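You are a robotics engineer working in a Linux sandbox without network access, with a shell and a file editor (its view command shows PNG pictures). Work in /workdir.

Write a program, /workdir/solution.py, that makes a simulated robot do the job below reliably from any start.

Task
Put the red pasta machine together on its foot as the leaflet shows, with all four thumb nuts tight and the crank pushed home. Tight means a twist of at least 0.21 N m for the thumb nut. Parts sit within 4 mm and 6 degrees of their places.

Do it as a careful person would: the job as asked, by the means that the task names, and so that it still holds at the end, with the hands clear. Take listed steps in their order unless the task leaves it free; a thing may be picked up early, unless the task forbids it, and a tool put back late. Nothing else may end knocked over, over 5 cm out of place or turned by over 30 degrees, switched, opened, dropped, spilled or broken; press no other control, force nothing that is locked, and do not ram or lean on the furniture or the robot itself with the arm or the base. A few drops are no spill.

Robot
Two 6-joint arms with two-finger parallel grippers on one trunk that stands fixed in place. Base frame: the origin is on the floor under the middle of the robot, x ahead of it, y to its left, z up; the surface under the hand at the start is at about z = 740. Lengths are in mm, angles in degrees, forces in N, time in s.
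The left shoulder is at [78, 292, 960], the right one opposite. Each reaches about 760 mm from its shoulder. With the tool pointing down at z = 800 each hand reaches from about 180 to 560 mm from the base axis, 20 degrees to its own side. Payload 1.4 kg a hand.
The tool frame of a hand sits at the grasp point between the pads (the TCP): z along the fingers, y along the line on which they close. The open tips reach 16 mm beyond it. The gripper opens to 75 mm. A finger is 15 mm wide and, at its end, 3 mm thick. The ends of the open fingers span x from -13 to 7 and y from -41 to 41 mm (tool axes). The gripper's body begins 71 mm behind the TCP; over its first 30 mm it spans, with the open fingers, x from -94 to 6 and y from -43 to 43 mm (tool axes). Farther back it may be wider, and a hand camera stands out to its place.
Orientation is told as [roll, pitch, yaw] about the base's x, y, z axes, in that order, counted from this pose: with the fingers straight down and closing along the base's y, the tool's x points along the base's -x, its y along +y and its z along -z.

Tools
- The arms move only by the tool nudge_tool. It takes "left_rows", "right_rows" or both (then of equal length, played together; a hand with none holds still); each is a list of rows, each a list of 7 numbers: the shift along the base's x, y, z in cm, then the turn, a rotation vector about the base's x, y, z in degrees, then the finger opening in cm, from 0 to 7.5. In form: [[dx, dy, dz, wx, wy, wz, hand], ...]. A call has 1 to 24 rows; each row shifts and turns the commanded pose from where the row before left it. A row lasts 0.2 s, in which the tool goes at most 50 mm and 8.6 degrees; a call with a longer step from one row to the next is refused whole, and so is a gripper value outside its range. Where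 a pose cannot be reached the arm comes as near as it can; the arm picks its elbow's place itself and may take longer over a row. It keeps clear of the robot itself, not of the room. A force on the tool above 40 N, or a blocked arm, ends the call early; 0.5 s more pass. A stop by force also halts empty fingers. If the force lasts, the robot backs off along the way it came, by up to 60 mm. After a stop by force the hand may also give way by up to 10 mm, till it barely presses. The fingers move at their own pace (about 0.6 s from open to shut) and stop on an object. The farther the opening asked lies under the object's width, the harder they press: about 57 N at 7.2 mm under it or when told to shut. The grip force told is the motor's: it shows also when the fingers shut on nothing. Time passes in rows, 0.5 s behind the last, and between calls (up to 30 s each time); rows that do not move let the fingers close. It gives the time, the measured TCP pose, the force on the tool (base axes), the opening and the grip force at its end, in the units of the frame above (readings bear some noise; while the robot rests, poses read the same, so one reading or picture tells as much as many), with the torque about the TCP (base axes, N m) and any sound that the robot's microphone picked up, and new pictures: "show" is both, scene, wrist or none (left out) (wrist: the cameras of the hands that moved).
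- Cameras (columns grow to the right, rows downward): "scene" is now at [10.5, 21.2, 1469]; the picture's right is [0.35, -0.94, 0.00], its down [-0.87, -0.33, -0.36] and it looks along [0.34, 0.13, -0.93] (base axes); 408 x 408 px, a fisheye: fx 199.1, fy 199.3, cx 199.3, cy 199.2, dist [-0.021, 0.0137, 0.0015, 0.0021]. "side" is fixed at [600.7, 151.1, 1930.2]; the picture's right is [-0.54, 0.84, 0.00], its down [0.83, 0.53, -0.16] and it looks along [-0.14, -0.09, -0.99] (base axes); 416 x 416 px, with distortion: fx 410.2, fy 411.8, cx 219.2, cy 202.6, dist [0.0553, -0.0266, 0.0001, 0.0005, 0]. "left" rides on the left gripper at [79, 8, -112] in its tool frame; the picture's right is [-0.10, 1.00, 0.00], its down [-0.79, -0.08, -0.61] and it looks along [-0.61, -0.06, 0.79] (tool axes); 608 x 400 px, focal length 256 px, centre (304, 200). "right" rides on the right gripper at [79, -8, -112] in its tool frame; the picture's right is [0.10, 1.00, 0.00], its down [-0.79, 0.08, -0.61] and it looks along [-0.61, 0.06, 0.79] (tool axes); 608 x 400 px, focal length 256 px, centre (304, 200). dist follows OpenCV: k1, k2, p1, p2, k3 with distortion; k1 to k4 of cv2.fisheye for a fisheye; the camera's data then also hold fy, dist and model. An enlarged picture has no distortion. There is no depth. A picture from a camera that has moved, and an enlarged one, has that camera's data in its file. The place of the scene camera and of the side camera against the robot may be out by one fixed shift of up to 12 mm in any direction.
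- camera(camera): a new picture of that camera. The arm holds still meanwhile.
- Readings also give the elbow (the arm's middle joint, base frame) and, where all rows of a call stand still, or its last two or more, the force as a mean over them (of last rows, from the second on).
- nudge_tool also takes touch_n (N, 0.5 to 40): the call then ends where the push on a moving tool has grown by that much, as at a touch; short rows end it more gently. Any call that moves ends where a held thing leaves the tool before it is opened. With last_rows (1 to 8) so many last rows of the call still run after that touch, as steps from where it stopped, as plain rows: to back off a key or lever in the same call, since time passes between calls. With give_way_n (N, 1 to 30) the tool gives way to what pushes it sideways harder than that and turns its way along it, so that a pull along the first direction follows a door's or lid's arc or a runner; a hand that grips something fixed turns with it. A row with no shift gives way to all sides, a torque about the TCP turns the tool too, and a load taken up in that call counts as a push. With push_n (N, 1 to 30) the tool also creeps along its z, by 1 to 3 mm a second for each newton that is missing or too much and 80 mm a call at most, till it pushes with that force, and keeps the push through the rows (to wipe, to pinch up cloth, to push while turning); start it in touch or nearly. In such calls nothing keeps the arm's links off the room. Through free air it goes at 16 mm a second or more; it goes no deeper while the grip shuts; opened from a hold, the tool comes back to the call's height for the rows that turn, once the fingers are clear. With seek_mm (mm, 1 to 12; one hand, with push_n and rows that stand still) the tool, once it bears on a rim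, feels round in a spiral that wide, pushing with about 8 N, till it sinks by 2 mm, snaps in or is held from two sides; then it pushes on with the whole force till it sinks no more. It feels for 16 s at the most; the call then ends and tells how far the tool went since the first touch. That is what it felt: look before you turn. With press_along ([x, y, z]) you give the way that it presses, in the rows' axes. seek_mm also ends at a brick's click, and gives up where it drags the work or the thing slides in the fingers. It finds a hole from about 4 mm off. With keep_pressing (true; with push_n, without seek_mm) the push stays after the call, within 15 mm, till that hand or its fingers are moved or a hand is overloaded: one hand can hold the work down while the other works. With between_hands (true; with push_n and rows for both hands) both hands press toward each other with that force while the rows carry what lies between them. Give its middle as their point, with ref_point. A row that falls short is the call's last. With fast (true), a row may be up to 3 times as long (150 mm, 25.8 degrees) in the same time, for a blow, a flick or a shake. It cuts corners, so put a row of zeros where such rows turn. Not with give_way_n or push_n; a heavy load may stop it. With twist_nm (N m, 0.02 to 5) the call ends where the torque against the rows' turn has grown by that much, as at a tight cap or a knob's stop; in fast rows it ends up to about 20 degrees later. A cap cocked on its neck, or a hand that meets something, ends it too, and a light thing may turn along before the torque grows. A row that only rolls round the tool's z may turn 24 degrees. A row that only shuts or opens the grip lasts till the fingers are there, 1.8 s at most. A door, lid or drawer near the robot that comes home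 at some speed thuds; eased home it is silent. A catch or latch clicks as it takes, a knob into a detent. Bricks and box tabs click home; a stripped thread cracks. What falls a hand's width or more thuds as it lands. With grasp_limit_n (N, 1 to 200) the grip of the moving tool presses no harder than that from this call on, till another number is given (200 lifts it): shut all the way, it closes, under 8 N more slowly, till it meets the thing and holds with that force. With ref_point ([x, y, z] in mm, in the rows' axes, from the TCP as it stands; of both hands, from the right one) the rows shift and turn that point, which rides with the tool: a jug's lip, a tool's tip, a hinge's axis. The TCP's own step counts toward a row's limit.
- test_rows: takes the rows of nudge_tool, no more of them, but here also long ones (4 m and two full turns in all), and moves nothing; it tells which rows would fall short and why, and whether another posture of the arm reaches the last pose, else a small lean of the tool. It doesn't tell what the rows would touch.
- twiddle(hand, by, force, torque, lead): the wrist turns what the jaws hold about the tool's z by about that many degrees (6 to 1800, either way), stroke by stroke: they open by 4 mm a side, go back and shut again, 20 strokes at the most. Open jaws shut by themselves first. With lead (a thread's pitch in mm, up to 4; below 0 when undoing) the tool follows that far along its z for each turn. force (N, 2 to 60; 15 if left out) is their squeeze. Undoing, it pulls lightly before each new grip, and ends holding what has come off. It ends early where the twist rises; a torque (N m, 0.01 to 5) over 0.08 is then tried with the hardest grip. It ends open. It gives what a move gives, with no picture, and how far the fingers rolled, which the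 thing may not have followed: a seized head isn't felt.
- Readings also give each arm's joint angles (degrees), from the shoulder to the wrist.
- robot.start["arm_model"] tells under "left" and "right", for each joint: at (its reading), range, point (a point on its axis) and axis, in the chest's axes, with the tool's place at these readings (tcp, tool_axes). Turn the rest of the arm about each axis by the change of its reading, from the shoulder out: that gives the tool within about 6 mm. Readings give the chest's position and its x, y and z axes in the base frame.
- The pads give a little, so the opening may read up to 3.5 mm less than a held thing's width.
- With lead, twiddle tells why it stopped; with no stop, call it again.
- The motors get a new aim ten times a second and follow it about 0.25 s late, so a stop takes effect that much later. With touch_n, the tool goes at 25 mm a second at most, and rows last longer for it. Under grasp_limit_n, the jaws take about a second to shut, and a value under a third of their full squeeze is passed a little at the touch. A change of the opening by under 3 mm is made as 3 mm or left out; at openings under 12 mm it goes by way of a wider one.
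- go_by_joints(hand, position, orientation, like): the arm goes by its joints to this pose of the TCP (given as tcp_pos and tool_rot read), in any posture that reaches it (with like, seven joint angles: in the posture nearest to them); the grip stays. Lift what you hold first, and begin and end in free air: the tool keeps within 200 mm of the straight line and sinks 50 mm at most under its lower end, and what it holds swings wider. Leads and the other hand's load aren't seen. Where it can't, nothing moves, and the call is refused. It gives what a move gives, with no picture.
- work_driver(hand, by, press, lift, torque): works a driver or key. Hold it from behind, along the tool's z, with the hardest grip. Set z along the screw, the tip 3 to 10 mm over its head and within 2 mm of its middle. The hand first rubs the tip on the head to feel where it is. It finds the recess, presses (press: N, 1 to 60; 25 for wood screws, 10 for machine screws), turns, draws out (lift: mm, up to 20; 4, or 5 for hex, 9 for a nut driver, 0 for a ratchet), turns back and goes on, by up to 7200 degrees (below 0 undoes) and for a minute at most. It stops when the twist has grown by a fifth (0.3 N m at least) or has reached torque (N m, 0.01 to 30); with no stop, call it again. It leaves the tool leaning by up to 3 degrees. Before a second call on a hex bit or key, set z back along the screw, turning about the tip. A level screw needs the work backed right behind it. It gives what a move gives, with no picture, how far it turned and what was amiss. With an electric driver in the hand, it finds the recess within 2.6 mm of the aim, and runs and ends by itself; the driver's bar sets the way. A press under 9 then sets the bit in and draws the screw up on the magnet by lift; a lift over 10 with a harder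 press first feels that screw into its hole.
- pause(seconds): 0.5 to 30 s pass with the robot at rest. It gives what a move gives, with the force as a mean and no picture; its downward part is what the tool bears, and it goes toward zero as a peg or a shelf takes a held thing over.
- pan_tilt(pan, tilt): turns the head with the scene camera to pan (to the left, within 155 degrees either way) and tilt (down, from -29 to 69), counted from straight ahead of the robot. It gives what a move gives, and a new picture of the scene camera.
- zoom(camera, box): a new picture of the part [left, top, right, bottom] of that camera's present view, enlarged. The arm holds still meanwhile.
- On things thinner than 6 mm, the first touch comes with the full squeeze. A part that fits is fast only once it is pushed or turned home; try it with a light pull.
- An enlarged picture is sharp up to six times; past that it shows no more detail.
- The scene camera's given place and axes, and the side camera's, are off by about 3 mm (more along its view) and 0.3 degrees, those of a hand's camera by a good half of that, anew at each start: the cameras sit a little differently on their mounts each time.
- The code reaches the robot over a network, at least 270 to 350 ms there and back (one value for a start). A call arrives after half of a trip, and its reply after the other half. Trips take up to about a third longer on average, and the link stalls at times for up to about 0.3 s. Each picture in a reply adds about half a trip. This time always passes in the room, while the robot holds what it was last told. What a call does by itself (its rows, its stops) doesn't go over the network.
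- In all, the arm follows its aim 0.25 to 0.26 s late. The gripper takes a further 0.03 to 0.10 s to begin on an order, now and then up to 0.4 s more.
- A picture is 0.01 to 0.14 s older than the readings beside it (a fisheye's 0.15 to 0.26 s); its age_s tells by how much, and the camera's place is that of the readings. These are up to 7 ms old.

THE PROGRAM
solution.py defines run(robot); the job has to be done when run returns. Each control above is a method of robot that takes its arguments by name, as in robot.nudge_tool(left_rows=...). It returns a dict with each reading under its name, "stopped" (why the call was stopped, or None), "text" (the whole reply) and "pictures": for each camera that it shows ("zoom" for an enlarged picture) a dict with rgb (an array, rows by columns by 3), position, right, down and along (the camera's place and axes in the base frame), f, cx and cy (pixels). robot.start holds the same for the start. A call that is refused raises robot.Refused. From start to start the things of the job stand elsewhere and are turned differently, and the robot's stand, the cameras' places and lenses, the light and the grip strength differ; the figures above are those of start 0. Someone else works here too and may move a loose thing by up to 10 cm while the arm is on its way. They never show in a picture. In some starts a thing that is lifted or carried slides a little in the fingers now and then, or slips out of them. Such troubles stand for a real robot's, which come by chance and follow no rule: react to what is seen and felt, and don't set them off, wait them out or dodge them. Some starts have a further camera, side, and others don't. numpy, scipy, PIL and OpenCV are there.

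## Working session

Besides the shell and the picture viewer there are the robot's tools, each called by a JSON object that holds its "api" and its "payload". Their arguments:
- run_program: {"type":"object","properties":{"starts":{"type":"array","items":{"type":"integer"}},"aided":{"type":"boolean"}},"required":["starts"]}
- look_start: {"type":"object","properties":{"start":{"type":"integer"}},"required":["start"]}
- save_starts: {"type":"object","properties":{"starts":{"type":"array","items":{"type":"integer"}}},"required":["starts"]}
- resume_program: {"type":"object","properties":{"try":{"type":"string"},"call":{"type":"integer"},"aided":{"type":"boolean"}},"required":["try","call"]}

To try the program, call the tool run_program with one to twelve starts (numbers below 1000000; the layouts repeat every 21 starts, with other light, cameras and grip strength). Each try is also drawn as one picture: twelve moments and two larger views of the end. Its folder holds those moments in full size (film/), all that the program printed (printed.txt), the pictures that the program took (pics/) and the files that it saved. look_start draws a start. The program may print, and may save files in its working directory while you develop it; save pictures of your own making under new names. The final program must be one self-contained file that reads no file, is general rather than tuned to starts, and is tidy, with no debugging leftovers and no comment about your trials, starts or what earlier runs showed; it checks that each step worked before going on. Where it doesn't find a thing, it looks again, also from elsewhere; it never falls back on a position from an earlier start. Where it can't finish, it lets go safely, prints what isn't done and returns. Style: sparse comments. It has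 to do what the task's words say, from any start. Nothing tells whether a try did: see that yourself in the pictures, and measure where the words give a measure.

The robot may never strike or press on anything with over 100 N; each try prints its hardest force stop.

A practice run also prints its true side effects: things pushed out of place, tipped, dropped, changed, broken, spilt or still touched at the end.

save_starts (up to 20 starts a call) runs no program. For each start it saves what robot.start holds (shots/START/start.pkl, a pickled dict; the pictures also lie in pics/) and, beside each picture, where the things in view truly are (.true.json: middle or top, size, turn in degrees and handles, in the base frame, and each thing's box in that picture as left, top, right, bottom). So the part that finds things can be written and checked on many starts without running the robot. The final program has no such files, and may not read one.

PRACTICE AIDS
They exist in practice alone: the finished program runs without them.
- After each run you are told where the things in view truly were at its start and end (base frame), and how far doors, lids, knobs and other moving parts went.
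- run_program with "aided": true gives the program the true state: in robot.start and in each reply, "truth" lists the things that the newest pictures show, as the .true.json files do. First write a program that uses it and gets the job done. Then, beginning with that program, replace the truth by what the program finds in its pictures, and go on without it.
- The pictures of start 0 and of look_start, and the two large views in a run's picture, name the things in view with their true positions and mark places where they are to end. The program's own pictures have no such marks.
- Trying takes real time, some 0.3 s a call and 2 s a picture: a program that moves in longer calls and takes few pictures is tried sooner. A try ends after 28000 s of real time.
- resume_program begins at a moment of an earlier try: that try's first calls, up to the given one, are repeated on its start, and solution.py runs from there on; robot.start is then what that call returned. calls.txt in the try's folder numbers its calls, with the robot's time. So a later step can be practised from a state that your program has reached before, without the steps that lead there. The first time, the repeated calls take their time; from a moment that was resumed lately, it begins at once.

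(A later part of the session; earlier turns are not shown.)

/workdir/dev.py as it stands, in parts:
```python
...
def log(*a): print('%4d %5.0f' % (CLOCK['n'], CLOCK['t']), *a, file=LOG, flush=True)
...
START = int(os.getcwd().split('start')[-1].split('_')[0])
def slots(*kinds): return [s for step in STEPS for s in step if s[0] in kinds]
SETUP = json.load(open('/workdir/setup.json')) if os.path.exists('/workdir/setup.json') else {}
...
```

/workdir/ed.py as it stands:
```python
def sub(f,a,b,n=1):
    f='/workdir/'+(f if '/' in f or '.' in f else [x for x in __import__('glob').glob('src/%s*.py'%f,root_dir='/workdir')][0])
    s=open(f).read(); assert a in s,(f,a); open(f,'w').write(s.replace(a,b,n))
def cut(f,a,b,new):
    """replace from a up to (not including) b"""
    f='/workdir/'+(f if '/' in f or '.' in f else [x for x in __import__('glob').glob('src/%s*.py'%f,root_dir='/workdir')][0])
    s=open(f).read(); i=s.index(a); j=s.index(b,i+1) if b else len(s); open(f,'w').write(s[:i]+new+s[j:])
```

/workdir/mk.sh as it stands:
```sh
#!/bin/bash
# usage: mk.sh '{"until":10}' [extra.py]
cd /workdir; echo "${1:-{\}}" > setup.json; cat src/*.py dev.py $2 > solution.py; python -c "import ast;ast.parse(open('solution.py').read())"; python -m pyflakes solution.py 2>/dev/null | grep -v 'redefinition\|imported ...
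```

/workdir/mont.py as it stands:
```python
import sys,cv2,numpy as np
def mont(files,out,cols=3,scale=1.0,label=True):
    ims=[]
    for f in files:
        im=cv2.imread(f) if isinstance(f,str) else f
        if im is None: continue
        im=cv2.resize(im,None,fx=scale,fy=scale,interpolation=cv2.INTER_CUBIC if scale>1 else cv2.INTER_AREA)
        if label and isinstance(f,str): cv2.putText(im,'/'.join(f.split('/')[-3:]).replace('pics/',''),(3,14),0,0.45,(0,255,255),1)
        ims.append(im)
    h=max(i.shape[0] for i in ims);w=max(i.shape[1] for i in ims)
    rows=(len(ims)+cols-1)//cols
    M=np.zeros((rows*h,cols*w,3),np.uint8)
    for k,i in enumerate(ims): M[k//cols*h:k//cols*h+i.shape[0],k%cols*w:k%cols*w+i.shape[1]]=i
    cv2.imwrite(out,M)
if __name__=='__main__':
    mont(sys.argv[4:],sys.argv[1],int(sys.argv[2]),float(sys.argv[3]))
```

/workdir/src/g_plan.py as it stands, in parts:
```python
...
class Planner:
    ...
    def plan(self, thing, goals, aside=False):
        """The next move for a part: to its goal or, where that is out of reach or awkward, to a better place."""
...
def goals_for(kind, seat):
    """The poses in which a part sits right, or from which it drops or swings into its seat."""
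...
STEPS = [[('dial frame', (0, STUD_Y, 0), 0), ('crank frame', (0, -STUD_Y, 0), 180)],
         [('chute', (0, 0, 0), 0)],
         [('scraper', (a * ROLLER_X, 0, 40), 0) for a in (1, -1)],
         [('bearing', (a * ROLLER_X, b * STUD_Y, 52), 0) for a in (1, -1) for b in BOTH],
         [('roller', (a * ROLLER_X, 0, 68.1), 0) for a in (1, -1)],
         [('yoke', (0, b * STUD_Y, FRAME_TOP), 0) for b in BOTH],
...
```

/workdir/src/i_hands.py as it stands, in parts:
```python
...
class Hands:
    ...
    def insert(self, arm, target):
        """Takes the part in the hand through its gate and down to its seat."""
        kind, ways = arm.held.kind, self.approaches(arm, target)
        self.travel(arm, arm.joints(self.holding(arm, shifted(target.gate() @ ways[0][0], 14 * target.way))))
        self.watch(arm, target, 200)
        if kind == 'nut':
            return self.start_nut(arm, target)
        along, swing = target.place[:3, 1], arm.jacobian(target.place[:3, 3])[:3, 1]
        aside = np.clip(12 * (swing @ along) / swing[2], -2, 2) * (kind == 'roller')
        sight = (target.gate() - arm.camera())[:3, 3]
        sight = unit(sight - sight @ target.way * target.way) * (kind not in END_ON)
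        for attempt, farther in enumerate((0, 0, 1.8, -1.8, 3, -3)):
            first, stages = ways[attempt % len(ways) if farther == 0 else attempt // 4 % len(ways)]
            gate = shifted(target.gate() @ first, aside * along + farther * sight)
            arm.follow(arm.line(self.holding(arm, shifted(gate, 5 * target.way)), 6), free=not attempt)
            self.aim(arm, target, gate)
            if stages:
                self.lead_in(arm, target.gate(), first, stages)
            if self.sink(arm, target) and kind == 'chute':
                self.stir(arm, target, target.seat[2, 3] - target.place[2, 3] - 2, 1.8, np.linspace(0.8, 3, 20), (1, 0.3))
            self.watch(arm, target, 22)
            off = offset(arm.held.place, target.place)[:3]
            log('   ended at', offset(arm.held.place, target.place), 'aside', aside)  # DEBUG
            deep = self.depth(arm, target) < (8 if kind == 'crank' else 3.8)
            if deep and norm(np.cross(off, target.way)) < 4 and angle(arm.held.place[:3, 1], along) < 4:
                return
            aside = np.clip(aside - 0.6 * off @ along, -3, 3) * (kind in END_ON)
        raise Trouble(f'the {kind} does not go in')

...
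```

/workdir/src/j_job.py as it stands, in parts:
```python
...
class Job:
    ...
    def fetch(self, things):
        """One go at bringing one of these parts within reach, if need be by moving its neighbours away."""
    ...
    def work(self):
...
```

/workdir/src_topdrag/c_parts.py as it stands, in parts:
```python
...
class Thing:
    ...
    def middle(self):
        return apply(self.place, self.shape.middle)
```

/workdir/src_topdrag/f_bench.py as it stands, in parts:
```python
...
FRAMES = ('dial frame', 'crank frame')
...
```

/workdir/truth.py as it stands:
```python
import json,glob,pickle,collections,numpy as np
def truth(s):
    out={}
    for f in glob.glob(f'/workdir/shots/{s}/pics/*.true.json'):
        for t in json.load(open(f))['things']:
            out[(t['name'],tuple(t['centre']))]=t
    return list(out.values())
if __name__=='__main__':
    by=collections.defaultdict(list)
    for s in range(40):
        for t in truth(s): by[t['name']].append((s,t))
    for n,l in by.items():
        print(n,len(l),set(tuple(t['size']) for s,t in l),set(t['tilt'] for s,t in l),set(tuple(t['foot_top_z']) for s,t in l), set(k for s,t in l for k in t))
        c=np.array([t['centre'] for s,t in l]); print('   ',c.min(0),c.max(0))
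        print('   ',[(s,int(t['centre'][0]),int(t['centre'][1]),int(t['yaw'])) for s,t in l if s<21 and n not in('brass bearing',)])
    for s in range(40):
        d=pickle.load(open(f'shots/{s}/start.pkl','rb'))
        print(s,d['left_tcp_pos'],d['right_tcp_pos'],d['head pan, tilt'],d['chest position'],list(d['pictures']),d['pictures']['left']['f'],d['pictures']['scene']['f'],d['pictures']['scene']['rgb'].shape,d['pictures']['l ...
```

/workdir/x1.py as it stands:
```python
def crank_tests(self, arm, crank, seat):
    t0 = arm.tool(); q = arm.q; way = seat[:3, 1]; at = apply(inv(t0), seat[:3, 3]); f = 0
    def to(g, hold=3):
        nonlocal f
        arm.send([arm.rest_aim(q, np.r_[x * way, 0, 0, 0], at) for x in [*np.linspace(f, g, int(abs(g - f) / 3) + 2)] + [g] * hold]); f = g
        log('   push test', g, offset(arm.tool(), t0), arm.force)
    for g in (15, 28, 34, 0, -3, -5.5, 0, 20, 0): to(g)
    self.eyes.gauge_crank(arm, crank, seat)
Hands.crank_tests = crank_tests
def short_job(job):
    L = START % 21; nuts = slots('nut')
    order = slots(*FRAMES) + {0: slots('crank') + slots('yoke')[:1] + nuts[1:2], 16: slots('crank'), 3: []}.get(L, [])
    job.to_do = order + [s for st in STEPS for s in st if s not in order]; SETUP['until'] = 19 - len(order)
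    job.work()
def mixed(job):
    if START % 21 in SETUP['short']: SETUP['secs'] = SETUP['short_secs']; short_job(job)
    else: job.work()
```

```bash
cd /workdir; python - <<'E'
from ed import *
sub('i_', """        for attempt, farther in enumerate((0, 0, 1.8, -1.8, 3, -3)):
            first, stages = ways[attempt % len(ways) if farther == 0 else attempt // 4 % len(ways)]
""", """        for attempt, farther in enumerate((0, 1.5, 0, -1.5, 3, -3)):
            first, stages = ways[attempt // 2 % len(ways)]
""")
s=open('x1.py').read()
i=s.index('def short_job'); j=s.index('def mixed')
s=s[:i]+'''def short_job(job):
    L = START % 21; nuts = slots('nut')
    order = slots(*FRAMES) + slots('yoke')[:1] + [nuts[0], nuts[2]] + slots('crank')
    if L == 1: order = slots(*FRAMES) + slots('yoke') + [nuts[3], nuts[1]] + slots('hopper')
    job.to_do = order + [s for st in STEPS for s in st if s not in order]; SETUP['until'] = 19 - len(order)
    mount = job.mount
    def hard_mount(kind, seat):
        if kind == 'nut':
            goals = goals_for(kind, seat)
            hard = [t for t in job.bench.things if t.kind == kind and not t.fitted and not job.planner.plan(t, goals)]
            log('hard nuts', [t.middle() for t in hard])
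            if hard and job.fetch(hard): return
        return Job.mount(job, kind, seat)
    Job.mount0 = Job.mount
    def patched(self, kind, seat):
        if kind == 'nut':
            goals = goals_for(kind, seat)
            hard = [t for t in self.bench.things if t.kind == kind and not t.fitted and not self.planner.plan(t, goals)]
            log('hard nuts', [t.middle() for t in hard])
            if hard and self.fetch(hard): return
        return self.mount0(kind, seat)
    Job.mount = patched
    job.work()
'''+s[j:]
i=s.index('    mount = job.mount'); j=s.index('    Job.mount0')
s=s[:i]+s[j:]
open('x1.py','w').write(s)
E
./mk.sh '{"secs":3500,"troubles":9,"call_fn":"mixed","short":[1,2,7,12],"short_secs":1400}' x1.py; cp -r src src_022
```

```text
(no output)
```

{"api": "run_program", "payload": {"starts": [43,44,49,54], "aided": true}}

```text
start 43: the program ran to its end; ended at 1403 s after 572 calls; force stops 0; side effects: none; picture: runs/022_start43/film.png
truly, at the start (base frame, mm): dial side frame middle [535.0, 146.0, 771.0], turned 53.0 degrees; crank side frame middle [673.0, -126.0, 771.0], turned 91.0 degrees; dough chute middle [353.0, 65.0, 758.0], turned -5.0 degrees; scraper middle [420.0, -238.0, 755.0], turned -97.0 degrees; steel roller middle [300.0, -356.0, 758.0], turned 89.0 degrees; yoke middle [529.0, 265.0, 760.0], turned 98.0 degrees; scraper middle [490.0, -287.0, 753.0], turned -62.0 degrees; steel roller middle [373.0, -232.0, 760.0], turned -97.0 degrees; yoke middle [552.0, 345.0, 760.0], turned -66.0 degrees; brass bearing middle [375.0, 414.0, 755.0], turned -71.0 degrees; brass bearing middle [530.0, 468.0, 755.0], turned -51.0 degrees; brass bearing middle [315.0, 162.0, 755.0], turned -176.0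 degrees; brass bearing middle [470.0, 420.0, 755.0], turned -119.0 degrees; hopper middle [373.0, 273.0, 758.0], turned -87.0 degrees; crank middle [431.0, -453.0, 750.0], turned -95.0 degrees; thumb nut middle [542.0, -163.0, 748.0], turned 79.0 degrees
truly, at the end (base frame, mm): dial side frame middle [515.0, 93.0, 819.0], turned -90.0 degrees; crank side frame middle [516.0, -93.0, 819.0], turned -90.0 degrees; dough chute middle [353.0, 65.0, 758.0], turned -5.0 degrees; scraper middle [420.0, -238.0, 755.0], turned -97.0 degrees; steel roller middle [300.0, -356.0, 758.0], turned 89.0 degrees; yoke middle [515.0, -87.0, 870.0], turned -90.0 degrees; scraper middle [490.0, -287.0, 753.0], turned -62.0 degrees; steel roller middle [373.0, -232.0, 760.0], turned -97.0 degrees; yoke middle [514.0, 87.0, 870.0], turned -90.0 degrees; brass bearing middle [375.0, 414.0, 755.0], turned -71.0 degrees; brass bearing middle [530.0, 468.0, 755.0], turned -51.0 degrees; brass bearing middle [315.0, 162.0, 755.0], turned -176.0 degrees; brass bearing middle [470.0, 420.0, 755.0], turned -119.0 degrees; hopper middle [373.0, 273.0, 758.0], turned -87.0 degrees; crank middle [431.0, -453.0, 750.0], turned -95.0 degrees; thumb nut middle [542.0, -163.0, 748.0], turned 79.0 degrees
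left 15 calls 570 sim 1400 real 2091 cpu 30

start 44: the program ran to its end; ended at 1405 s after 596 calls; force stops 0; side effects: none; picture: runs/022_start44/film.png
truly, at the start (base frame, mm): dial side frame middle [504.0, 65.0, 771.0], turned -137.0 degrees; crank side frame middle [683.0, -541.0, 771.0], turned 62.0 degrees; dough chute middle [369.0, -78.0, 758.0], turned -103.0 degrees; scraper middle [736.0, -225.0, 747.0], turned -144.0 degrees; steel roller middle [318.0, -445.0, 760.0], turned -74.0 degrees; yoke middle [566.0, 344.0, 760.0], turned 61.0 degrees; scraper middle [476.0, -209.0, 747.0], turned -180.0 degrees; steel roller middle [388.0, -350.0, 760.0], turned -90.0 degrees; yoke middle [402.0, 430.0, 760.0], turned -86.0 degrees; brass bearing middle [594.0, 95.0, 755.0], turned 95.0 degrees; brass bearing middle [442.0, 263.0, 755.0], turned -93.0 degrees; brass bearing middle [571.0, 278.0, 755.0], turned -98.0 degrees; brass bearing middle [417.0, 42.0, 755.0], turned -128.0 degrees; hopper middle [328.0, 132.0, 758.0], turned 77.0 degrees; crank middle [515.0, -572.0, 750.0], turned -56.0 degrees; thumb nut middle [593.0, -395.0, 748.0], turned 173.0 degrees
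truly, at the end (base frame, mm): dial side frame middle [514.0, -7.0, 819.0], turned -90.0 degrees; crank side frame middle [516.0, -193.0, 819.0], turned -90.0 degrees; dough chute middle [369.0, -78.0, 758.0], turned -103.0 degrees; scraper middle [736.0, -225.0, 747.0], turned -144.0 degrees; steel roller middle [318.0, -445.0, 760.0], turned -74.0 degrees; yoke middle [514.0, -188.0, 870.0], turned 90.0 degrees; scraper middle [476.0, -209.0, 747.0], turned -180.0 degrees; steel roller middle [388.0, -350.0, 760.0], turned -90.0 degrees; yoke middle [402.0, 430.0, 760.0], turned -86.0 degrees; brass bearing middle [594.0, 95.0, 755.0], turned 95.0 degrees; brass bearing middle [442.0, 263.0, 755.0], turned -93.0 degrees; brass bearing middle [571.0, 278.0, 755.0], turned -98.0 degrees; brass bearing middle [417.0, 42.0, 755.0], turned -128.0 degrees; hopper middle [328.0, 132.0, 758.0], turned 77.0 degrees; crank middle [515.0, -572.0, 750.0], turned -56.0 degrees; thumb nut middle [558.0, -187.0, 890.0], turned 162.0 degrees
left 15 calls 594 sim 1403 real 1994 cpu 58

start 49: the program ran to its end; ended at 338 s after 191 calls; force stops 0; side effects: none; picture: runs/022_start49/film.png
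truly, at the start (base frame, mm): dial side frame middle [407.0, 163.0, 771.0], turned -104.0 degrees; crank side frame middle [683.0, -231.0, 771.0], turned 70.0 degrees; dough chute middle [352.0, -56.0, 758.0], turned -8.0 degrees; scraper middle [644.0, -127.0, 747.0], turned 178.0 degrees; steel roller middle [320.0, -260.0, 760.0], turned -91.0 degrees; yoke middle [495.0, 499.0, 760.0], turned -47.0 degrees; scraper middle [644.0, -389.0, 747.0], turned -90.0 degrees; steel roller middle [468.0, -277.0, 760.0], turned -16.0 degrees; yoke middle [538.0, 168.0, 760.0], turned 62.0 degrees; brass bearing middle [513.0, 268.0, 755.0], turned -53.0 degrees; brass bearing middle [568.0, 414.0, 755.0], turned 145.0 degrees; brass bearing middle [472.0, 286.0, 755.0], turned 0.0 degrees; brass bearing middle [560.0, 355.0, 755.0], turned -134.0 degrees; hopper middle [376.0, 323.0, 758.0], turned -88.0 degrees; crank middle [408.0, -445.0, 750.0], turned -88.0 degrees; thumb nut middle [743.0, -43.0, 748.0], turned 61.0 degrees
truly, at the end (base frame, mm): dial side frame middle [407.0, 163.0, 771.0], turned -104.0 degrees; crank side frame middle [683.0, -231.0, 771.0], turned 70.0 degrees; dough chute middle [352.0, -56.0, 758.0], turned -8.0 degrees; scraper middle [366.0, -501.0, 747.0], turned 151.0 degrees; steel roller middle [320.0, -260.0, 760.0], turned -91.0 degrees; yoke middle [495.0, 499.0, 760.0], turned -47.0 degrees; scraper middle [644.0, -389.0, 747.0], turned -90.0 degrees; steel roller middle [468.0, -277.0, 760.0], turned -16.0 degrees; yoke middle [538.0, 168.0, 760.0], turned 62.0 degrees; brass bearing middle [513.0, 268.0, 755.0], turned -53.0 degrees; brass bearing middle [568.0, 414.0, 755.0], turned 145.0 degrees; brass bearing middle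 [472.0, 286.0, 755.0], turned 0.0 degrees; brass bearing middle [560.0, 355.0, 755.0], turned -134.0 degrees; hopper middle [376.0, 323.0, 758.0], turned -88.0 degrees; crank middle [408.0, -445.0, 750.0], turned -88.0 degrees; thumb nut middle [704.0, -88.0, 748.0], turned 65.0 degrees
<run_path>.Lost: the dial frame is gone
left 19 calls 191 sim 336 real 439 cpu 52

start 54: the program ran to its end; ended at 1026 s after 455 calls; force stops 0; side effects: none; picture: runs/022_start54/film.png
truly, at the start (base frame, mm): dial side frame middle [503.0, 174.0, 771.0], turned 95.0 degrees; crank side frame middle [565.0, -430.0, 771.0], turned -157.0 degrees; dough chute middle [377.0, 50.0, 758.0], turned -112.0 degrees; scraper middle [709.0, -140.0, 747.0], turned 165.0 degrees; steel roller middle [342.0, -328.0, 760.0], turned 87.0 degrees; yoke middle [555.0, 493.0, 760.0], turned -64.0 degrees; scraper middle [466.0, -201.0, 755.0], turned -82.0 degrees; steel roller middle [384.0, -213.0, 760.0], turned -82.0 degrees; yoke middle [558.0, 318.0, 760.0], turned -95.0 degrees; brass bearing middle [604.0, 193.0, 755.0], turned -22.0 degrees; brass bearing middle [567.0, 402.0, 755.0], turned -177.0 degrees; brass bearing middle [399.0, 217.0, 755.0], turned 8.0 degrees; brass bearing middle [391.0, 506.0, 755.0], turned 139.0 degrees; hopper middle [403.0, 348.0, 758.0], turned -94.0 degrees; crank middle [444.0, -381.0, 750.0], turned -90.0 degrees; thumb nut middle [704.0, 20.0, 748.0], turned -141.0 degrees
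truly, at the end (base frame, mm): dial side frame middle [516.0, 143.0, 819.0], turned -90.0 degrees; crank side frame middle [515.0, -43.0, 819.0], turned -90.0 degrees; dough chute middle [377.0, 50.0, 758.0], turned -112.0 degrees; scraper middle [709.0, -140.0, 747.0], turned 165.0 degrees; steel roller middle [342.0, -328.0, 760.0], turned 87.0 degrees; yoke middle [555.0, 493.0, 760.0], turned -64.0 degrees; scraper middle [466.0, -201.0, 755.0], turned -82.0 degrees; steel roller middle [384.0, -213.0, 760.0], turned -82.0 degrees; yoke middle [514.0, -38.0, 870.0], turned -90.0 degrees; brass bearing middle [604.0, 193.0, 755.0], turned -22.0 degrees; brass bearing middle [567.0, 402.0, 755.0], turned -177.0 degrees; brass bearing middle [399.0, 217.0, 755.0], turned 8.0 degrees; brass bearing middle [391.0, 506.0, 755.0], turned 139.0 degrees; hopper middle [403.0, 348.0, 758.0], turned -94.0 degrees; crank middle [515.0, -81.0, 787.0], turned -91.0 degrees; thumb nut middle [645.0, -69.0, 751.0], turned -106.0 degrees
left 13 calls 455 sim 1025 real 1475 cpu 57
```

```bash
cd /workdir; cat ov.sh lg.sh; for s in 43 44 49 54; do echo "--- $s"; ./ov.sh 022_start$s | cut -c1-210; done
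```

```text
#!/bin/bash
grep -E "^ *[0-9]+ +[0-9]+ +(==|TROUBLE|FINI|DONE|REFUSED|found|forgot|TEXT)|Error" /workdir/runs/$1/log.txt | grep -v "torque grew\|stops so far\|found \[\]" | sed -E 's/array//g; s/ +/ /g; s/\[ /[/g; s/ \]/]/g; s/([0-9])\.[0-9]*/\1/g; s/ slant \[-?0 -?0 -?0\]//; s/ pinch.*//; s/ rough 0//; s/ gap 9//; s/; the commanded pose.*//' | cut -c1-130
#!/bin/bash
# lg.sh run from to [pattern]
awk -v a=$2 -v b=$3 '$1 ~ /^[0-9]+$/ && $1>=a && $1<=b' /workdir/runs/$1/log.txt | grep -E "${4:-.}" | sed -E 's/array//g; s/ +/ /g; s/\[ /[/g; s/ \]/]/g' | cut -c1-170
--- 43
 11 10 == dial frame left from [531 142 770] to [327 -69 740] cost 10 final 0 lean 18 18
 35 74 == dial frame left from [330 -73 771] to [510 82 788] cost 6 final 1 lean 27 27
 65 140 == crank frame right from [670 -128 770] to [324 -497 740] cost 9 final 0 lean 36 36
 88 192 == crank frame right from [327 -501 771] to [511 -91 788] cost 3 final 1 lean 18 18
 118 254 == yoke left from [525 261 760] to [330 -50 740] cost 5 final 0 lean 9 9
 136 294 == yoke right from [329 -49 760] to [511 -91 850] cost 2 final 1 lean 18 18
 159 344 == yoke left from [548 341 760] to [510 82 850] cost 3 final 1 lean 27 27
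 183 389 == nut right from [634 -238 748] to [467 82 882] cost 9 final 1 lean 36 36
 207 437 == screw left lean 27 range 150
 247 593 TEXT stopped in row 19 (left hand): the held thing left the tool
 265 634 TEXT stopped in row 18 (left hand): the held thing left the tool
 325 788 TEXT stopped in row 22 (left hand): the held thing left the tool
 380 929 TEXT stopped in row 18 (left hand): the held thing left the tool
 396 965 TROUBLE the nut does not get tight
 396 965 == screw left lean 27 range 150
 407 992 TEXT stopped in row 17 (left hand): the held thing left the tool
 476 1167 TEXT stopped in row 18 (left hand): the held thing left the tool
 487 1192 TEXT stopped in row 19 (left hand): the held thing left the tool
 492 1203 TEXT stopped in row 18 (left hand): the held thing left the tool
 508 1243 TEXT stopped in row 18 (left hand): the held thing left the tool
 551 1353 TEXT stopped in row 19 (left hand): the held thing left the tool
 570 1400 DONE
--- 44
 11 10 == dial frame left from [503 68 770] to [513 -9 788] cost 5 final 1 lean 27 27
 43 90 == crank frame right from [679 -538 770] to [455 119 740] cost 36 final 0 lean 45 45
 67 150 == crank frame left from [456 124 771] to [299 -50 740] cost 7 final 0 lean 0 0
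 79 174 TEXT stopped in row 5 (left hand): the held thing left the tool
 79 174 TROUBLE stopped in row 5 (left hand): the held thing left the tool
 93 188 found [('crank frame', ([461, 116, 770]), ([0 , 0, 1]))] missing []
 93 188 == crank frame left from [461 116 770] to [299 -50 740] cost 7 final 0 lean 0 0
 109 228 == crank frame right from [305 -50 771] to [511 -183 788] cost 3 final 1 lean 18 18
 137 283 == yoke left from [567 348 760] to [430 150 740] cost 5 final 0 lean 9 9
 156 325 == yoke right from [429 149 760] to [511 -183 850] cost 3 final 1 lean 27 27
 161 340 TROUBLE the yoke is gone
 174 357 found [('yoke', ([513, 128, 760]), ([0, -0, 1]))] missing []
 174 357 == yoke right from [513 128 760] to [511 -183 850] cost 6 final 1 lean 36 36
 217 454 == drag nut right [771 -309 748] [-120 0 0] cost 33
 239 486 found [('nut', ([743, -303, 748]), ([-0, 0, 1]))] missing []
 239 486 == drag nut right [743 -303 748] [-103 -60 0] cost 14
 249 515 == nut right from [590 -391 748] to [554 -183 882] cost 5 final 1 lean 27 27
 270 553 == screw right lean 45 range 144
 317 748 TEXT stopped in row 22 (right hand): the held thing left the tool
 328 773 TEXT stopped in row 16 (right hand): the held thing left the tool
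 340 800 TEXT stopped in row 17 (right hand): the held thing left the tool
 345 810 TEXT stopped in row 16 (right hand): the held thing left the tool
 350 823 TEXT stopped in row 24 (right hand): the held thing left the tool
 364 848 TEXT stopped in row 17 (right hand): the held thing left the tool
 369 859 TEXT stopped in row 19 (right hand): the held thing left the tool
 377 874 TEXT stopped in row 15 (right hand): the held thing left the tool
 382 885 TEXT stopped in row 17 (right hand): the held thing left the tool
 387 896 TEXT stopped in row 17 (right hand): the held thing left the tool
 395 912 TEXT stopped in row 16 (right hand): the held thing left the tool
 401 927 TEXT stopped in row 2 (right hand): the held thing left the tool
 407 941 TEXT stopped in row 1 (right hand): the held thing left the tool
 413 953 TEXT stopped in row 17 (right hand): the held thing left the tool
 418 963 TEXT stopped in row 15 (right hand): the held thing left the tool
 424 976 TEXT stopped in row 1 (right hand): the held thing left the tool
 431 990 TEXT stopped in row 17 (right hand): the held thing left the tool
 436 1002 TEXT stopped in row 21 (right hand): the held thing left the tool
 446 1024 TROUBLE the nut does not get tight
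 446 1024 == screw right lean 45 range 144
 452 1037 TEXT stopped in row 21 (right hand): the held thing left the tool
 468 1076 TEXT stopped in row 19 (right hand): the held thing left the tool
 473 1087 TEXT stopped in row 19 (right hand): the held thing left the tool
 479 1097 TROUBLE missed the nut
 479 1097 == screw right lean 45 range 144
 486 1111 TEXT stopped in row 16 (right hand): the held thing left the tool
 491 1121 TEXT stopped in row 15 (right hand): the held thing left the tool
 497 1135 TEXT stopped in row 2 (right hand): the held thing left the tool
 517 1164 == nut right from [531 -386 748] to [468 -182 882] cost 2 final 1 lean 9 9
 541 1207 == screw right lean 9 range 192
 571 1329 TEXT stopped in row 12 (right hand): the held thing left the tool
 573 1333 TROUBLE stopped in row 12 (right hand): the held thing left the tool
 573 1333 == screw right lean 9 range 192
 582 1365 TEXT stopped in row 9 (right hand): the held thing left the tool
 584 1369 TROUBLE stopped in row 9 (right hand): the held thing left the tool
 584 1369 == screw right lean 9 range 192
 594 1403 TEXT stopped in row 20 (right hand): the held thing left the tool
 594 1403 DONE
--- 49
 11 10 == scraper right from [647 -128 747] to [355 -500 740] cost 14 final 0 lean 27 27
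 35 73 == nut right from [670 -48 748] to [330 50 740] cost 13 final 0 lean 45 45
 53 109 == drag nut right [747 -43 748] [-49 -49 0] cost 43
 62 129 == drag nut right [729 -61 748] [-35 -35 0] cost 21
 71 146 == dial frame left from [411 161 770] to [518 85 788] cost 4 final 1 lean 18 18
 88 186 TROUBLE missed the dial frame
 88 186 == dial frame left from [497 176 771] to [518 85 788] cost 4 final 1 lean 18 18
 91 188 TROUBLE the dial frame is gone
 102 200 forgot scraper [361 -504 747] -0 0
 102 200 found [('dial frame', ([411, 161, 770]), ([0 , 0, 1])), ('scraper', ([369, -499, 747]), ([0, 0, 1]))] missing []
 102 200 == dial frame left from [411 161 770] to [518 85 788] cost 4 final 1 lean 18 18
 106 212 TROUBLE the dial frame is gone
 116 220 found [('dial frame', ([411, 161, 770]), ([0 , 0, 1]))] missing []
 116 220 == dial frame left from [411 161 770] to [518 85 788] cost 4 final 1 lean 18 18
 119 231 TROUBLE the dial frame is gone
 129 239 found [('dial frame', ([411, 161, 770]), ([0 , 0, 1]))] missing []
 129 239 == dial frame left from [411 161 770] to [518 85 788] cost 4 final 1 lean 18 18
 140 267 TROUBLE missed the dial frame
 140 267 == dial frame left from [487 181 771] to [518 85 788] cost 4 final 1 lean 20 18
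 144 270 TROUBLE the dial frame is gone
 154 278 found [('dial frame', ([411, 161, 770]), ([0 , 0, 1]))] missing []
 154 278 == dial frame left from [411 161 770] to [518 85 788] cost 4 final 1 lean 18 18
 162 300 TROUBLE missed the dial frame
 162 300 == dial frame left from [487 178 771] to [518 85 788] cost 4 final 1 lean 18 18
 165 302 TROUBLE the dial frame is gone
 175 309 found [('dial frame', ([411, 161, 770]), ([0 , 0, 1]))] missing []
 175 309 == dial frame left from [411 161 770] to [518 85 788] cost 4 final 1 lean 18 18
 178 319 TROUBLE the dial frame is gone
 188 326 found [('dial frame', ([411, 161, 770]), ([0 , 0, 1]))] missing []
 188 326 == dial frame left from [411 161 770] to [518 85 788] cost 4 final 1 lean 18 18
 191 336 TROUBLE the dial frame is gone
--- 54
 11 10 == drag nut right [703 16 748] [-15 -25 0] cost 43
 26 56 == drag nut right [689 0 748] [-7 -28 0] cost 36
 36 78 == drag nut right [683 -21 748] [-67 -67 0] cost 15
 59 114 found [('nut', ([643, -73, 753]), ([-0, 1, -0]))] missing []
 59 114 == dial frame left from [502 171 770] to [310 147 740] cost 18 final 0 rough 1 gap 3 lean 45 45
 81 170 == dial frame left from [303 150 771] to [512 133 788] cost 4 final 1 lean 18 18
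 106 222 == crank frame right from [560 -433 770] to [511 -40 788] cost 4 final 1 lean 27 27
 136 283 == yoke left from [557 315 760] to [511 -40 850] cost 5 final 1 lean 36 36
 170 348 TROUBLE the yoke does not sit right
 170 348 == yoke right from [514 -40 868] to [511 -40 850] cost 3 final 1 lean 27 27
 207 416 == nut right from [646 -260 748] to [554 -40 882] cost 9 final 1 lean 36 36
 245 481 == screw right lean 54 range 126
 290 635 == nut right from [417 -471 748] to [468 -39 882] cost 4 final 1 lean 27 27
 333 711 == screw right lean 27 range 150
 395 907 == crank right from [440 -384 749] to [511 -63 818] cost 11 final 1 lean 27 29
 425 966 == push right [0 0 -0] [6 55 100 -16 30 103]
 455 1025 DONE
```

```bash
cd /workdir; ./lg.sh 022_start54 245 455 "height|tighten|==|push|crank|swing|stroke|width|nut at|ended"; ls runs/022_start54; cat runs/022_start54/printed.txt | tail -20
```

```text
 245 481 == screw right lean 54 range 126
 250 491 height 5.83
 251 498 height 5.53
 252 504 height 5.23
 256 514 height 4.64
 257 521 height 4.34
 258 527 height 4.04
 260 534 height 3.59
 261 541 height 3.30
 262 547 height 3.00
 265 556 height 2.76
 266 562 height 2.46
 267 569 height 2.17
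 270 578 height 1.95
 271 584 height 1.65
 272 590 height 1.36
 276 601 height 0.78
 277 607 height 0.48
 278 614 height 0.19
 280 621 tighten stopped in row 21 (right hand): the torque grew by the amount asked; t turned [-9.09 8.98 1.97 -1.28 -1.06 -109.29] [0.21 -0.09 -0.11] [1.4 1.9 3.7]
 284 626 height 0.04
 286 629 tighten stopped in row 4 (right hand): the torque grew by the amount asked; th turned [-0.95 -0.43 0.16 -1.22 -1.03 -8.83] [0.09 0.14 -0.06] [-4.7 -1.5 -0.4]
 290 635 == nut right from [417.98 -471.97 748.49] to [468.56 -39.96 882.] cost 4.3 final 1 rough 0 gap 9 lean 27 27 slant [0. 0. 0.] pinch [0. 0. 12.] [0.5 0.87 0.]
 298 656 width 25.9 of 27.5
 310 676 nut at [-0.06 -0.49 9.41 0.22 0.26 0.82]
 315 682 nut at [0.13 -0.53 9.31 0.23 0.41 -0.36]
 325 695 nut at [-0.17 -2.06 9.29 -0.15 0.94 -0.13]
 330 701 nut at [0.01 1.63 5.94 0.29 0.42 0.3]
 330 701 first stroke 136
 333 711 == screw right lean 27 range 150
 339 722 height 5.96
 340 730 height 5.61
 341 737 height 5.25
 344 746 height 4.74
 345 754 height 4.38
 346 761 height 4.03
 348 768 height 3.50
 349 776 height 3.14
 350 782 height 2.79
 352 789 height 2.51
 353 797 height 2.16
 354 804 height 1.80
 357 814 height 1.27
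 358 820 height 0.91
 359 827 height 0.56
 361 834 height 0.20
 364 844 tighten turned [-7.03 10.59 1.2 -0.99 -0.81 -146.57] [0.12 -0.03 0.43] [-4.8 -5.6 -1.4]
 366 849 height 0.00
 369 857 tighten turned [-4.63 8.08 0.65 -0.57 -0.89 -147.44] [-0.01 0. 0.39] [-3.4 -5. 0.1]
 371 862 height 0.00
 374 870 tighten turned [-4.79 8.84 0.36 -0.98 -0.85 -147.19] [0.04 0.09 0.46] [-4. -5.5 0.5]
 377 875 height 0.00
 380 884 tighten turned [-6.88 10.96 0.67 -1.24 -0.83 -146.48] [0.09 0.08 0.44] [-4. -4.5 0.2]
 382 889 height 0.00
 384 892 tighten stopped in row 4 (right hand): the torque grew by the amount asked; th turned [-0. -0.35 -0.33 0.57 -1.3 -2.04] [-0.01 0.12 -0.16] [-6. -1.6 -0.2]
 389 898 height 0.03
 391 901 tighten stopped in row 3 (right hand): the torque grew by the amount asked; th turned [-0.69 0.02 -0.39 0.18 -0.02 -1.75] [-0.01 0.17 -0.1] [-5.3 -2.3 0.]
 395 907 == crank right from [440.44 -384.9 749.85] to [511.39 -63.29 818.] cost 11.7 final 1 rough 0 gap 9 lean 27 29 slant [0. 0. 0.] pinch [0. -30. -58.4] [0. 0. -1.]
 404 928 width 18.9 of 19.2
 421 955 ended at [0.6 -0.39 1.08 0.13 0.56 -0.29] aside 0.0
 421 955 swing down from -100.09218732351285 steps 18
 425 966 == push right [0.23 0.89 -0.39] [6.96 55.35 100.83 -16.87 30.68 103.16]
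 429 972 crank [3.53 -2.66 -2.09 3.89 -6.34 -1.13] q 0.76 n 1233
 429 972 crank [0.69 -4.65 -0.83 3.94 -6.31 -1.13] {'centre': [519.0, -84.0, 787.0], 'yaw': -90.0, 'tilt': 7}
 436 984 width 18.9
 440 996 pushed [-0.65 0.04 0.69 0.13 -0.42 0.24] [-0.2 -0.5 -0.3]
 441 998 push test 15 [-2.04 4.84 1.3 0.22 -0.16 0.66] [0. -11.2 -1.1]
 442 1001 push test 28 [-3.65 8.09 2. 0.4 -0.27 1.1] [-1.2 -24. -1.6]
 443 1003 push test 34 [-4.51 9.9 2.66 0.55 -0.31 1.36] [0.2 -29. -1.6]
 444 1008 push test 0 [0.28 -0.4 0.1 -0.05 -0.11 -0.03] [1.9 -0.8 -0.8]
 445 1010 push test -3 [1.51 -3.11 -0.18 -0.09 -0.05 -0.37] [-0.9 -0.2 -0.7]
 446 1011 push test -5.5 [1.62 -6.15 -0.24 -0.03 0.23 -0.52] [-1.3 1.9 0.5]
 447 1013 push test 0 [-0.16 -2.77 -0.22 0.1 0.3 -0.08] [0. -1.3 -0.1]
 448 1016 push test 20 [-2.86 6.3 1.77 0.31 -0.23 0.85] [1.2 -16.8 -0.5]
 449 1020 push test 0 [0.24 -0.47 0.27 0.01 -0.1 -0.03] [1.1 0.1 0.]
 451 1020 crank [1.31 0.31 -0.25 -0.06 -2.63 0.22] q 0.80 n 884
 451 1020 crank [-0.21 0.33 -0.47 -0.04 -2.63 0.22] {'centre': [515.0, -81.0, 789.0], 'yaw': -90.0, 'tilt': 1}
 455 1025 crank [-0.14 0.38 -2.05 2.78 -0.23 -1.42] q 0.76 n 1217
 455 1025 crank [0.26 -1.05 -1.05 2.78 -0.21 -1.42] {'centre': [515.0, -81.0, 787.0], 'yaw': -91.0, 'tilt': 3}
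calls.txt
ck_0011.pk
ck_0026.pk
ck_0036.pk
ck_0049.pk
ck_0081.pk
ck_0106.pk
ck_0136.pk
ck_0170.pk
ck_0207.pk
ck_0245.pk
ck_0290.pk
ck_0333.pk
ck_0395.pk
ck_0425.pk
ck_0455.pk
cks.txt
film
film.png
log.txt
moves.pk
n
pics
printed.txt
solution.py
truth.pk
left 13 calls 455 sim 1025 real 1475 cpu 57
```

```bash
cd /workdir; ./lg.sh 022_start43 183 300 "height|tighten|==|push|crank|swing|stroke|width|nut|ended|TEXT|dipped"
```

```text
 183 389 hard nuts []
 183 389 == nut right from [634.17 -238.41 748.5] to [467.8 82.67 882.] cost 9.9 final 1 rough 0 gap 9 lean 36 36 slant [0. 0. 0.] pinch [0. 0. 12.] [0. 1. 0.]
 193 412 width 25.5 of 27.5
 203 429 dipped to [0.12 -0.52 6.04 -0.66 0.32 -0.] [1.2 0.7 2.5]
 204 429 nut at [-0.02 0.09 5.85 0.82 0.04 0.11]
 204 429 first stroke 72
 207 437 == screw left lean 27 range 150
 213 450 nut [-1.01 0.66 5.88 0.37 -0.76 7.59] q 0.88 n 415
 214 453 height 6.25
 215 460 height 5.90
 216 467 height 5.54
 218 474 nut [-1.28 0.52 4.9 0.01 -0.82 14.34] q 0.86 n 405
 220 478 height 4.99
 221 485 height 4.63
 222 492 height 4.28
 224 499 nut [-1.02 0.46 3.67 0.23 -0.64 4.26] q 0.88 n 422
 224 499 height 3.75
 225 507 height 3.40
 226 514 height 3.04
 228 520 nut [0.12 -0.06 1.89 0.11 -0.39 -10.31] q 0.88 n 422
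 228 520 height 2.13
 229 528 height 1.78
 230 535 height 1.42
 232 542 nut [0.6 -0.19 0.6 0.13 -0.32 4.] q 0.88 n 420
 232 542 height 0.74
 233 550 height 0.39
 234 557 height 0.04
 237 567 tighten turned [2.07 7.61 0.24 -0.46 0.67 -149.17] [0.23 0.16 0.09] [-5.9 0.6 -0.1]
 240 572 nut [0.46 -0.67 -0.31 0.1 -0.38 6.56] q 0.87 n 424
 240 572 height 0.00
 243 582 tighten turned [1.61 6.02 0.13 -1.65 0.76 -145.09] [0.33 -0.14 1.05] [-5.7 -1.3 -0.7]
 245 586 height 0.00
 247 593 TEXT stopped in row 19 (left hand): the held thing left the tool; the commanded pose is now the measured one ['stopped in row 19 (left hand): the held thing left
 247 593 tighten stopped in row 19 (left hand): the held thing left the tool; the comma turned [13.36 -8.57 7.43 0.21 -5.49 -103.86] [0.01 0.06 -0.02] [0.6 0.8 0.2]
 250 598 height 0.00
 253 607 TEXT stopped in row 3 (left hand): the torque grew by the amount asked; the commanded pose is now the measured one ['stopped in row 3 (left hand): the torque gre
 253 607 tighten stopped in row 3 (left hand): the torque grew by the amount asked; the turned [3.44 8.55 -0.98 -1.96 1.7 -141.5] [-0.08 -0.25 -0.51] [4.1 0.8 3.5]
 257 613 nut [0.5 -0.34 -0.6 0.2 -0.14 -8.51] q 0.86 n 393
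 258 615 height 0.00
 261 623 tighten turned [3.6 7.93 -0.44 -1.72 3.68 -144.33] [0.18 -0.14 0.7] [-6.3 -0.3 0.6]
 263 628 height 0.00
 265 634 TEXT stopped in row 18 (left hand): the held thing left the tool; the commanded pose is now the measured one ['stopped in row 18 (left hand): the held thing left
 265 634 tighten stopped in row 18 (left hand): the held thing left the tool; the comma turned [12.7 -8. 7.78 -0.3 -4.71 -97.17] [-0.04 -0.07 0.05] [-2.1 -0.9 -0.3]
 268 639 height 0.00
 271 648 tighten turned [4.56 8.46 -0.1 -1.72 0.75 -146.62] [0.2 -0.19 0.56] [-6.6 0.2 -0.5]
 274 652 nut [0.53 -0.4 -0.68 0.25 -0.22 -1.44] q 0.85 n 394
 274 652 height 0.00
 277 663 tighten turned [2.95 7.6 0.48 -1.05 0.52 -147.89] [0.13 -0.34 0.46] [-7. 1. 0.2]
 279 668 height 0.00
 282 676 tighten turned [5.25 9.19 -1.05 -1.07 0.35 -147.11] [0.15 -0.1 0.48] [-7.1 0.7 -0.4]
 284 681 height 0.00
 287 691 tighten turned [3.34 7.16 -1.3 -1.31 1.3 -147.41] [0.19 -0.13 0.42] [-5.7 1.1 0.5]
 290 696 nut [0.65 -0.23 -0.63 0.26 -0.12 0.72] q 0.86 n 393
 290 696 height 0.00
 293 707 tighten turned [2.85 5.07 0.85 -1.23 0.08 -147.98] [0.1 -0.01 0.49] [-4.8 1.1 0.5]
 295 711 height 0.00
 298 720 tighten turned [4.35 4.39 -1.12 -1.9 -0.49 -147.06] [0.11 -0.1 0.49] [-5.5 -0.1 0.]
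 300 724 height 0.00
```

```bash
cd /workdir; sed -n 236,256p runs/022_start43/calls.txt | cut -c1-220; cat lib.py | head -30; cat t_mv.py
```

```text
236 566.0 s nudge_tool
237 567.4 s nudge_tool
238 568.7 s nudge_tool
239 572.1 s nudge_tool
240 572.5 s zoom
241 574.1 s nudge_tool
242 580.2 s nudge_tool
243 581.6 s nudge_tool
244 582.9 s nudge_tool
245 586.4 s nudge_tool
246 587.6 s nudge_tool
247 592.8 s nudge_tool
248 594.1 s nudge_tool
249 595.1 s go_by_joints
250 597.9 s nudge_tool
251 599.2 s nudge_tool
252 605.6 s nudge_tool
253 607.0 s nudge_tool
254 608.3 s nudge_tool
255 609.4 s go_by_joints
256 612.6 s nudge_tool
import glob,pickle,sys,time,os
exec(''.join(open(f).read() for f in sorted(glob.glob('/workdir/src/*.py'))))
np.set_printoptions(precision=2,suppress=True,linewidth=200)
from truth import truth
from mont import mont
def load(p):
    d=pickle.load(open(p+'.pkl','rb'));d['rgb']=cv2.imread(p+'.png')[:,:,::-1].copy();return d
NAMES={'dial side frame':'dial frame','crank side frame':'crank frame','dough chute':'chute','steel roller':'roller','brass bearing':'bearing','thumb nut':'nut'}
def true_things(s):
    out=[]
    for t in truth(s):
        k=NAMES.get(t['name'],t['name']);R=rz(t['yaw']+(270 if k=='crank frame' else 90))
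        if k=='crank':R=R@ry(-90)
        m=SHAPES[k].middle.copy()
        if 'frame' in k:m[1]=6
        th=Thing(k,pose(R,np.array(t['centre'])-R@m));th.tilt=t['tilt'];out.append(th)
    return out
def draw(v,bodies,screens=(),k=1,im=None,col=(255,255,0)):
    if im is None: im=cv2.resize(v.rgb[:,:,::-1],None,fx=k,fy=k,interpolation=cv2.INTER_CUBIC)
    for p in v.edges(bodies,screens)[1]: cv2.circle(im,tuple(((p+.5)*k*8-4).astype(int)),5,col,-1,cv2.LINE_AA,3)
    return im
class FakeRobot:
    def __init__(s,n): s.start=pickle.load(open(f'/workdir/shots/{n}/start.pkl','rb'))
KNOWN={}
def world(s):
    T,F,table,walls=pickle.load(open(f'/workdir/sv/{s}.world','rb'));b=Bench();b.things=[Thing(k,p) for k,p in T];b.fixtures={k:Thing(k,p) for k,p in F.items()};b.table,b.walls=table,walls
    r=FakeRobot(s);P=Planner(b,[Arm(r,h) for h in SIDES]);P.known=KNOWN;return b,P
def lean(T): return round(angle(T[:3,2],-UP))
def named():
    d = {('shape', k): v for k, v in SHAPES.items()}; d.update({('finger', k): v for k, v in FINGERS.items()}); d['rail', 0] = RAIL
import sys
from lib import *
np.set_printoptions(precision=1,suppress=True,linewidth=200)
for m in moves(sys.argv[1]):
    if int(sys.argv[2])<=m['n']<=int(sys.argv[3]): print(m['n'],m['by'],len(m['aims']),'q0',m['q0'],'last aim-q',m['aims'][-1]-m['q'],'q',m['q'],'slack %.0f'%slack(m['aims']).min(), m['force'])
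```

```bash
cd /workdir; ./lg.sh 022_start44 270 600 "tighten|height 0|==|TROUB" | grep -v TEXT | sed -E 's/; (the|t|th|the comma|the co|the c)? *turned/ turned/; s/\(right hand\): the //' | cut -c1-150 | grep -v "height 0.00" | head -70
```

```text
 270 553 == screw right lean 45 range 144
 310 718 height 0.72
 313 727 height 0.67
 314 734 height 0.33
 317 748 tighten stopped in row 22 held thing left the tool; the comm turned [-20.25 25.66 -10.94 -3.22 4.02 -116.7] [0.01 -0.11 -0.02] [-1.6 -0.3 1.1
 321 753 height 0.16
 324 762 tighten turned [-1.11 11.79 -0.66 -1.5 -0.13 -142.67] [-0.1 0.15 0.13] [-2.5 -3.6 -0.8]
 328 773 tighten stopped in row 16 held thing left the tool; the comm turned [-26.74 9.55 -2.55 -4.92 2.38 -75.99] [-0.04 0.05 -0.09] [-0.4 1.1 3.5]
 334 787 tighten turned [-1.34 10.46 -0.53 -0.59 -1.28 -142.58] [-0.12 0.22 0.24] [-2.7 -3.4 0.1]
 338 794 height 0.15
 340 800 tighten stopped in row 17 held thing left the tool; the comm turned [-24.36 15.34 -4.75 -3.54 3.14 -87.77] [-0.04 -0.02 -0.01] [-1.8 0.9 2.1]
 345 810 tighten stopped in row 16 held thing left the tool; the comm turned [-26.43 13.18 -3.51 -4.64 2.39 -77.47] [-0.03 0.02 -0.03] [-1. 0.9 3.4]
 350 823 tighten stopped in row 24 held thing left the tool; the comm turned [5.15 3.03 9.89 2.65 -3.88 -138.82] [0.01 -0.03 0.01] [0.4 -0.4 -0.2]
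 355 831 height 0.13
 357 835 tighten stopped in row 8 torque grew by the amount asked turned [-7.19 -5.38 0.24 -1.07 -0.95 -31.11] [0.17 0.15 -0.13] [-3.4 0.6 -0.2]
 364 848 tighten stopped in row 17 held thing left the tool; the comm turned [-21.16 11.18 -5.66 -7.42 1.43 -81.05] [-0.01 0.01 -0.05] [-0.6 1.4 3.8]
 369 859 tighten stopped in row 19 held thing left the tool; the comm turned [2.11 11.59 8.42 1.79 -0.34 -106.42] [-0.02 0.03 0.02] [0.6 -0.8 0.7]
 375 868 height 0.18
 377 874 tighten stopped in row 15 held thing left the tool; the comm turned [-26.32 11.62 -3.22 -4.41 4.35 -77.47] [-0.02 -0.02 -0.02] [-1.1 0.8 2.7]
 382 885 tighten stopped in row 17 held thing left the tool; the comm turned [-23.58 19.99 -1.24 -3.25 2.23 -89.92] [-0.03 -0.03 -0.06] [-1.3 0.9 1.1]
 387 896 tighten stopped in row 17 held thing left the tool; the comm turned [-26.49 13.7 -3.96 -4.25 2.25 -90.39] [0.02 -0.07 -0.05] [-3.1 0.1 3.8]
 393 906 height 0.27
 395 912 tighten stopped in row 16 held thing left the tool; the comm turned [-24.91 17.26 -4.69 -0.78 2.38 -87.09] [-0.05 -0.03 -0.02] [-0.8 0.8 1.2]
 401 927 tighten stopped in row 2 held thing left the tool turned [4.16 3.16 10.2 1.7 -3.45 -144.44] [0.01 -0.01 0.03] [-0.3 -1.2 0.4]
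 407 941 tighten stopped in row 1 held thing left the tool turned [5.72 0.3 9.03 2.33 -3.42 -140.05] [-0.01 -0.03 0.02] [0.1 -0.1 -1.3]
 411 946 height 0.18
 413 953 tighten stopped in row 17 held thing left the tool; the comm turned [-25.47 16.1 -2.35 -3.26 3.56 -88.98] [-0.04 -0.02 -0.05] [-1.6 0.3 2.]
 418 963 tighten stopped in row 15 held thing left the tool; the comm turned [-25.15 9.88 0.58 -4.09 2.23 -72.74] [0.02 0.01 -0.07] [-1.2 0. 3.2]
 424 976 tighten stopped in row 1 held thing left the tool turned [6.11 2.4 7.84 2.42 -4.57 -140.22] [-0.03 -0.04 -0.03] [0.5 -0.2 0.3]
 429 984 height 0.28
 431 990 tighten stopped in row 17 held thing left the tool; the comm turned [-26.77 11.03 -4.53 -2.14 1.42 -88.63] [0.03 -0.06 -0.04] [-3.5 0.7 4.2]
 436 1002 tighten stopped in row 21 held thing left the tool; the comm turned [-25.14 16.08 -1.91 -6.33 1.37 -110.55] [-0.01 0.02 -0.07] [-0.5 0.9 2.7
 442 1016 tighten turned [0.56 11.31 0.41 -1.78 -1.31 -142.22] [-0.03 0.25 0.41] [0.7 -2.6 -0.5]
 446 1024 TROUBLE the nut does not get tight
 446 1024 == screw right lean 45 range 144
 450 1028 height 0.08
 452 1037 tighten stopped in row 21 held thing left the tool; the comm turned [-19.74 26.42 -9.33 -2.3 3.39 -114.56] [0.01 0. -0.02] [-1. 1.1 -1.1]
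 458 1051 tighten turned [-0.15 10.56 -0.72 -1.82 -1.31 -141.99] [0.08 0.13 0.52] [-3.8 -4.4 1.]
 463 1064 tighten turned [-0.61 11.07 1.42 -1.47 -1.04 -141.84] [0.09 0.11 0.47] [-4.2 -4.2 -0.3]
 466 1068 height 0.23
 468 1076 tighten stopped in row 19 held thing left the tool; the comm turned [-22.8 20.01 -3.61 -2.49 3.61 -100.22] [-0.01 -0.01 -0.04] [-1.5 0.5 0.6
 473 1087 tighten stopped in row 19 held thing left the tool; the comm turned [-21.18 25.16 -6.9 -3. 3.25 -100.16] [0.03 -0.06 -0.03] [-1.8 1.1 -1.2]
 479 1097 TROUBLE missed the nut
 479 1097 == screw right lean 45 range 144
 484 1105 height 0.05
 486 1111 tighten stopped in row 16 held thing left the tool; the comm turned [-26.12 5.27 -2.11 -4.17 5.1 -86.78] [0.04 -0.04 0.] [-3.4 0.3 3.]
 491 1121 tighten stopped in row 15 held thing left the tool; the comm turned [-24.43 1.14 -1.47 -4.68 1.84 -71.14] [0.03 -0.04 -0.08] [-2.8 -0.6 3.5]
 497 1135 tighten stopped in row 2 held thing left the tool turned [-12.58 33.91 -5.37 -2.6 3.28 -141.42] [0.01 0.02 0.05] [-1.7 -0.8 -0.6]
 503 1144 height 0.22
 505 1147 tighten stopped in row 3 torque grew by the amount asked turned [0.01 -1.12 0.41 0.17 0.34 -2.25] [0.11 0.21 -0.04] [-4.3 -0.2 0.4]
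 511 1155 height 0.30
 513 1157 tighten stopped in row 3 torque grew by the amount asked turned [-0.19 0.42 -0.01 1.86 0.54 -2.47] [0.2 0.26 -0.18] [-4.5 -0.1 0.6]
 517 1164 == nut right from [531.5 -386.03 748.49] to [468.78 -182.86 882.] cost 2.1 final 1 rough 0 gap 9 lean 9 9 slant [0. 0. 0.] pinch [0. 0. 12.]
 541 1207 == screw right lean 9 range 192
 573 1333 TROUBLE stopped in row 12 held thing left the tool; the commanded pose is now the measured one
 573 1333 == screw right lean 9 range 192
 580 1353 height 0.96
 581 1360 height 0.51
 584 1369 TROUBLE stopped in row 9 held thing left the tool; the commanded pose is now the measured one
 584 1369 == screw right lean 9 range 192
 591 1389 height 0.61
 592 1396 height 0.16
 594 1403 tighten stopped in row 20 held thing left the tool; the comm turned [-24.59 -2.51 2.48 -5.38 1.86 -105.01] [-0.04 -0.05 -0.03] [-0.7 1.4 0.]
```

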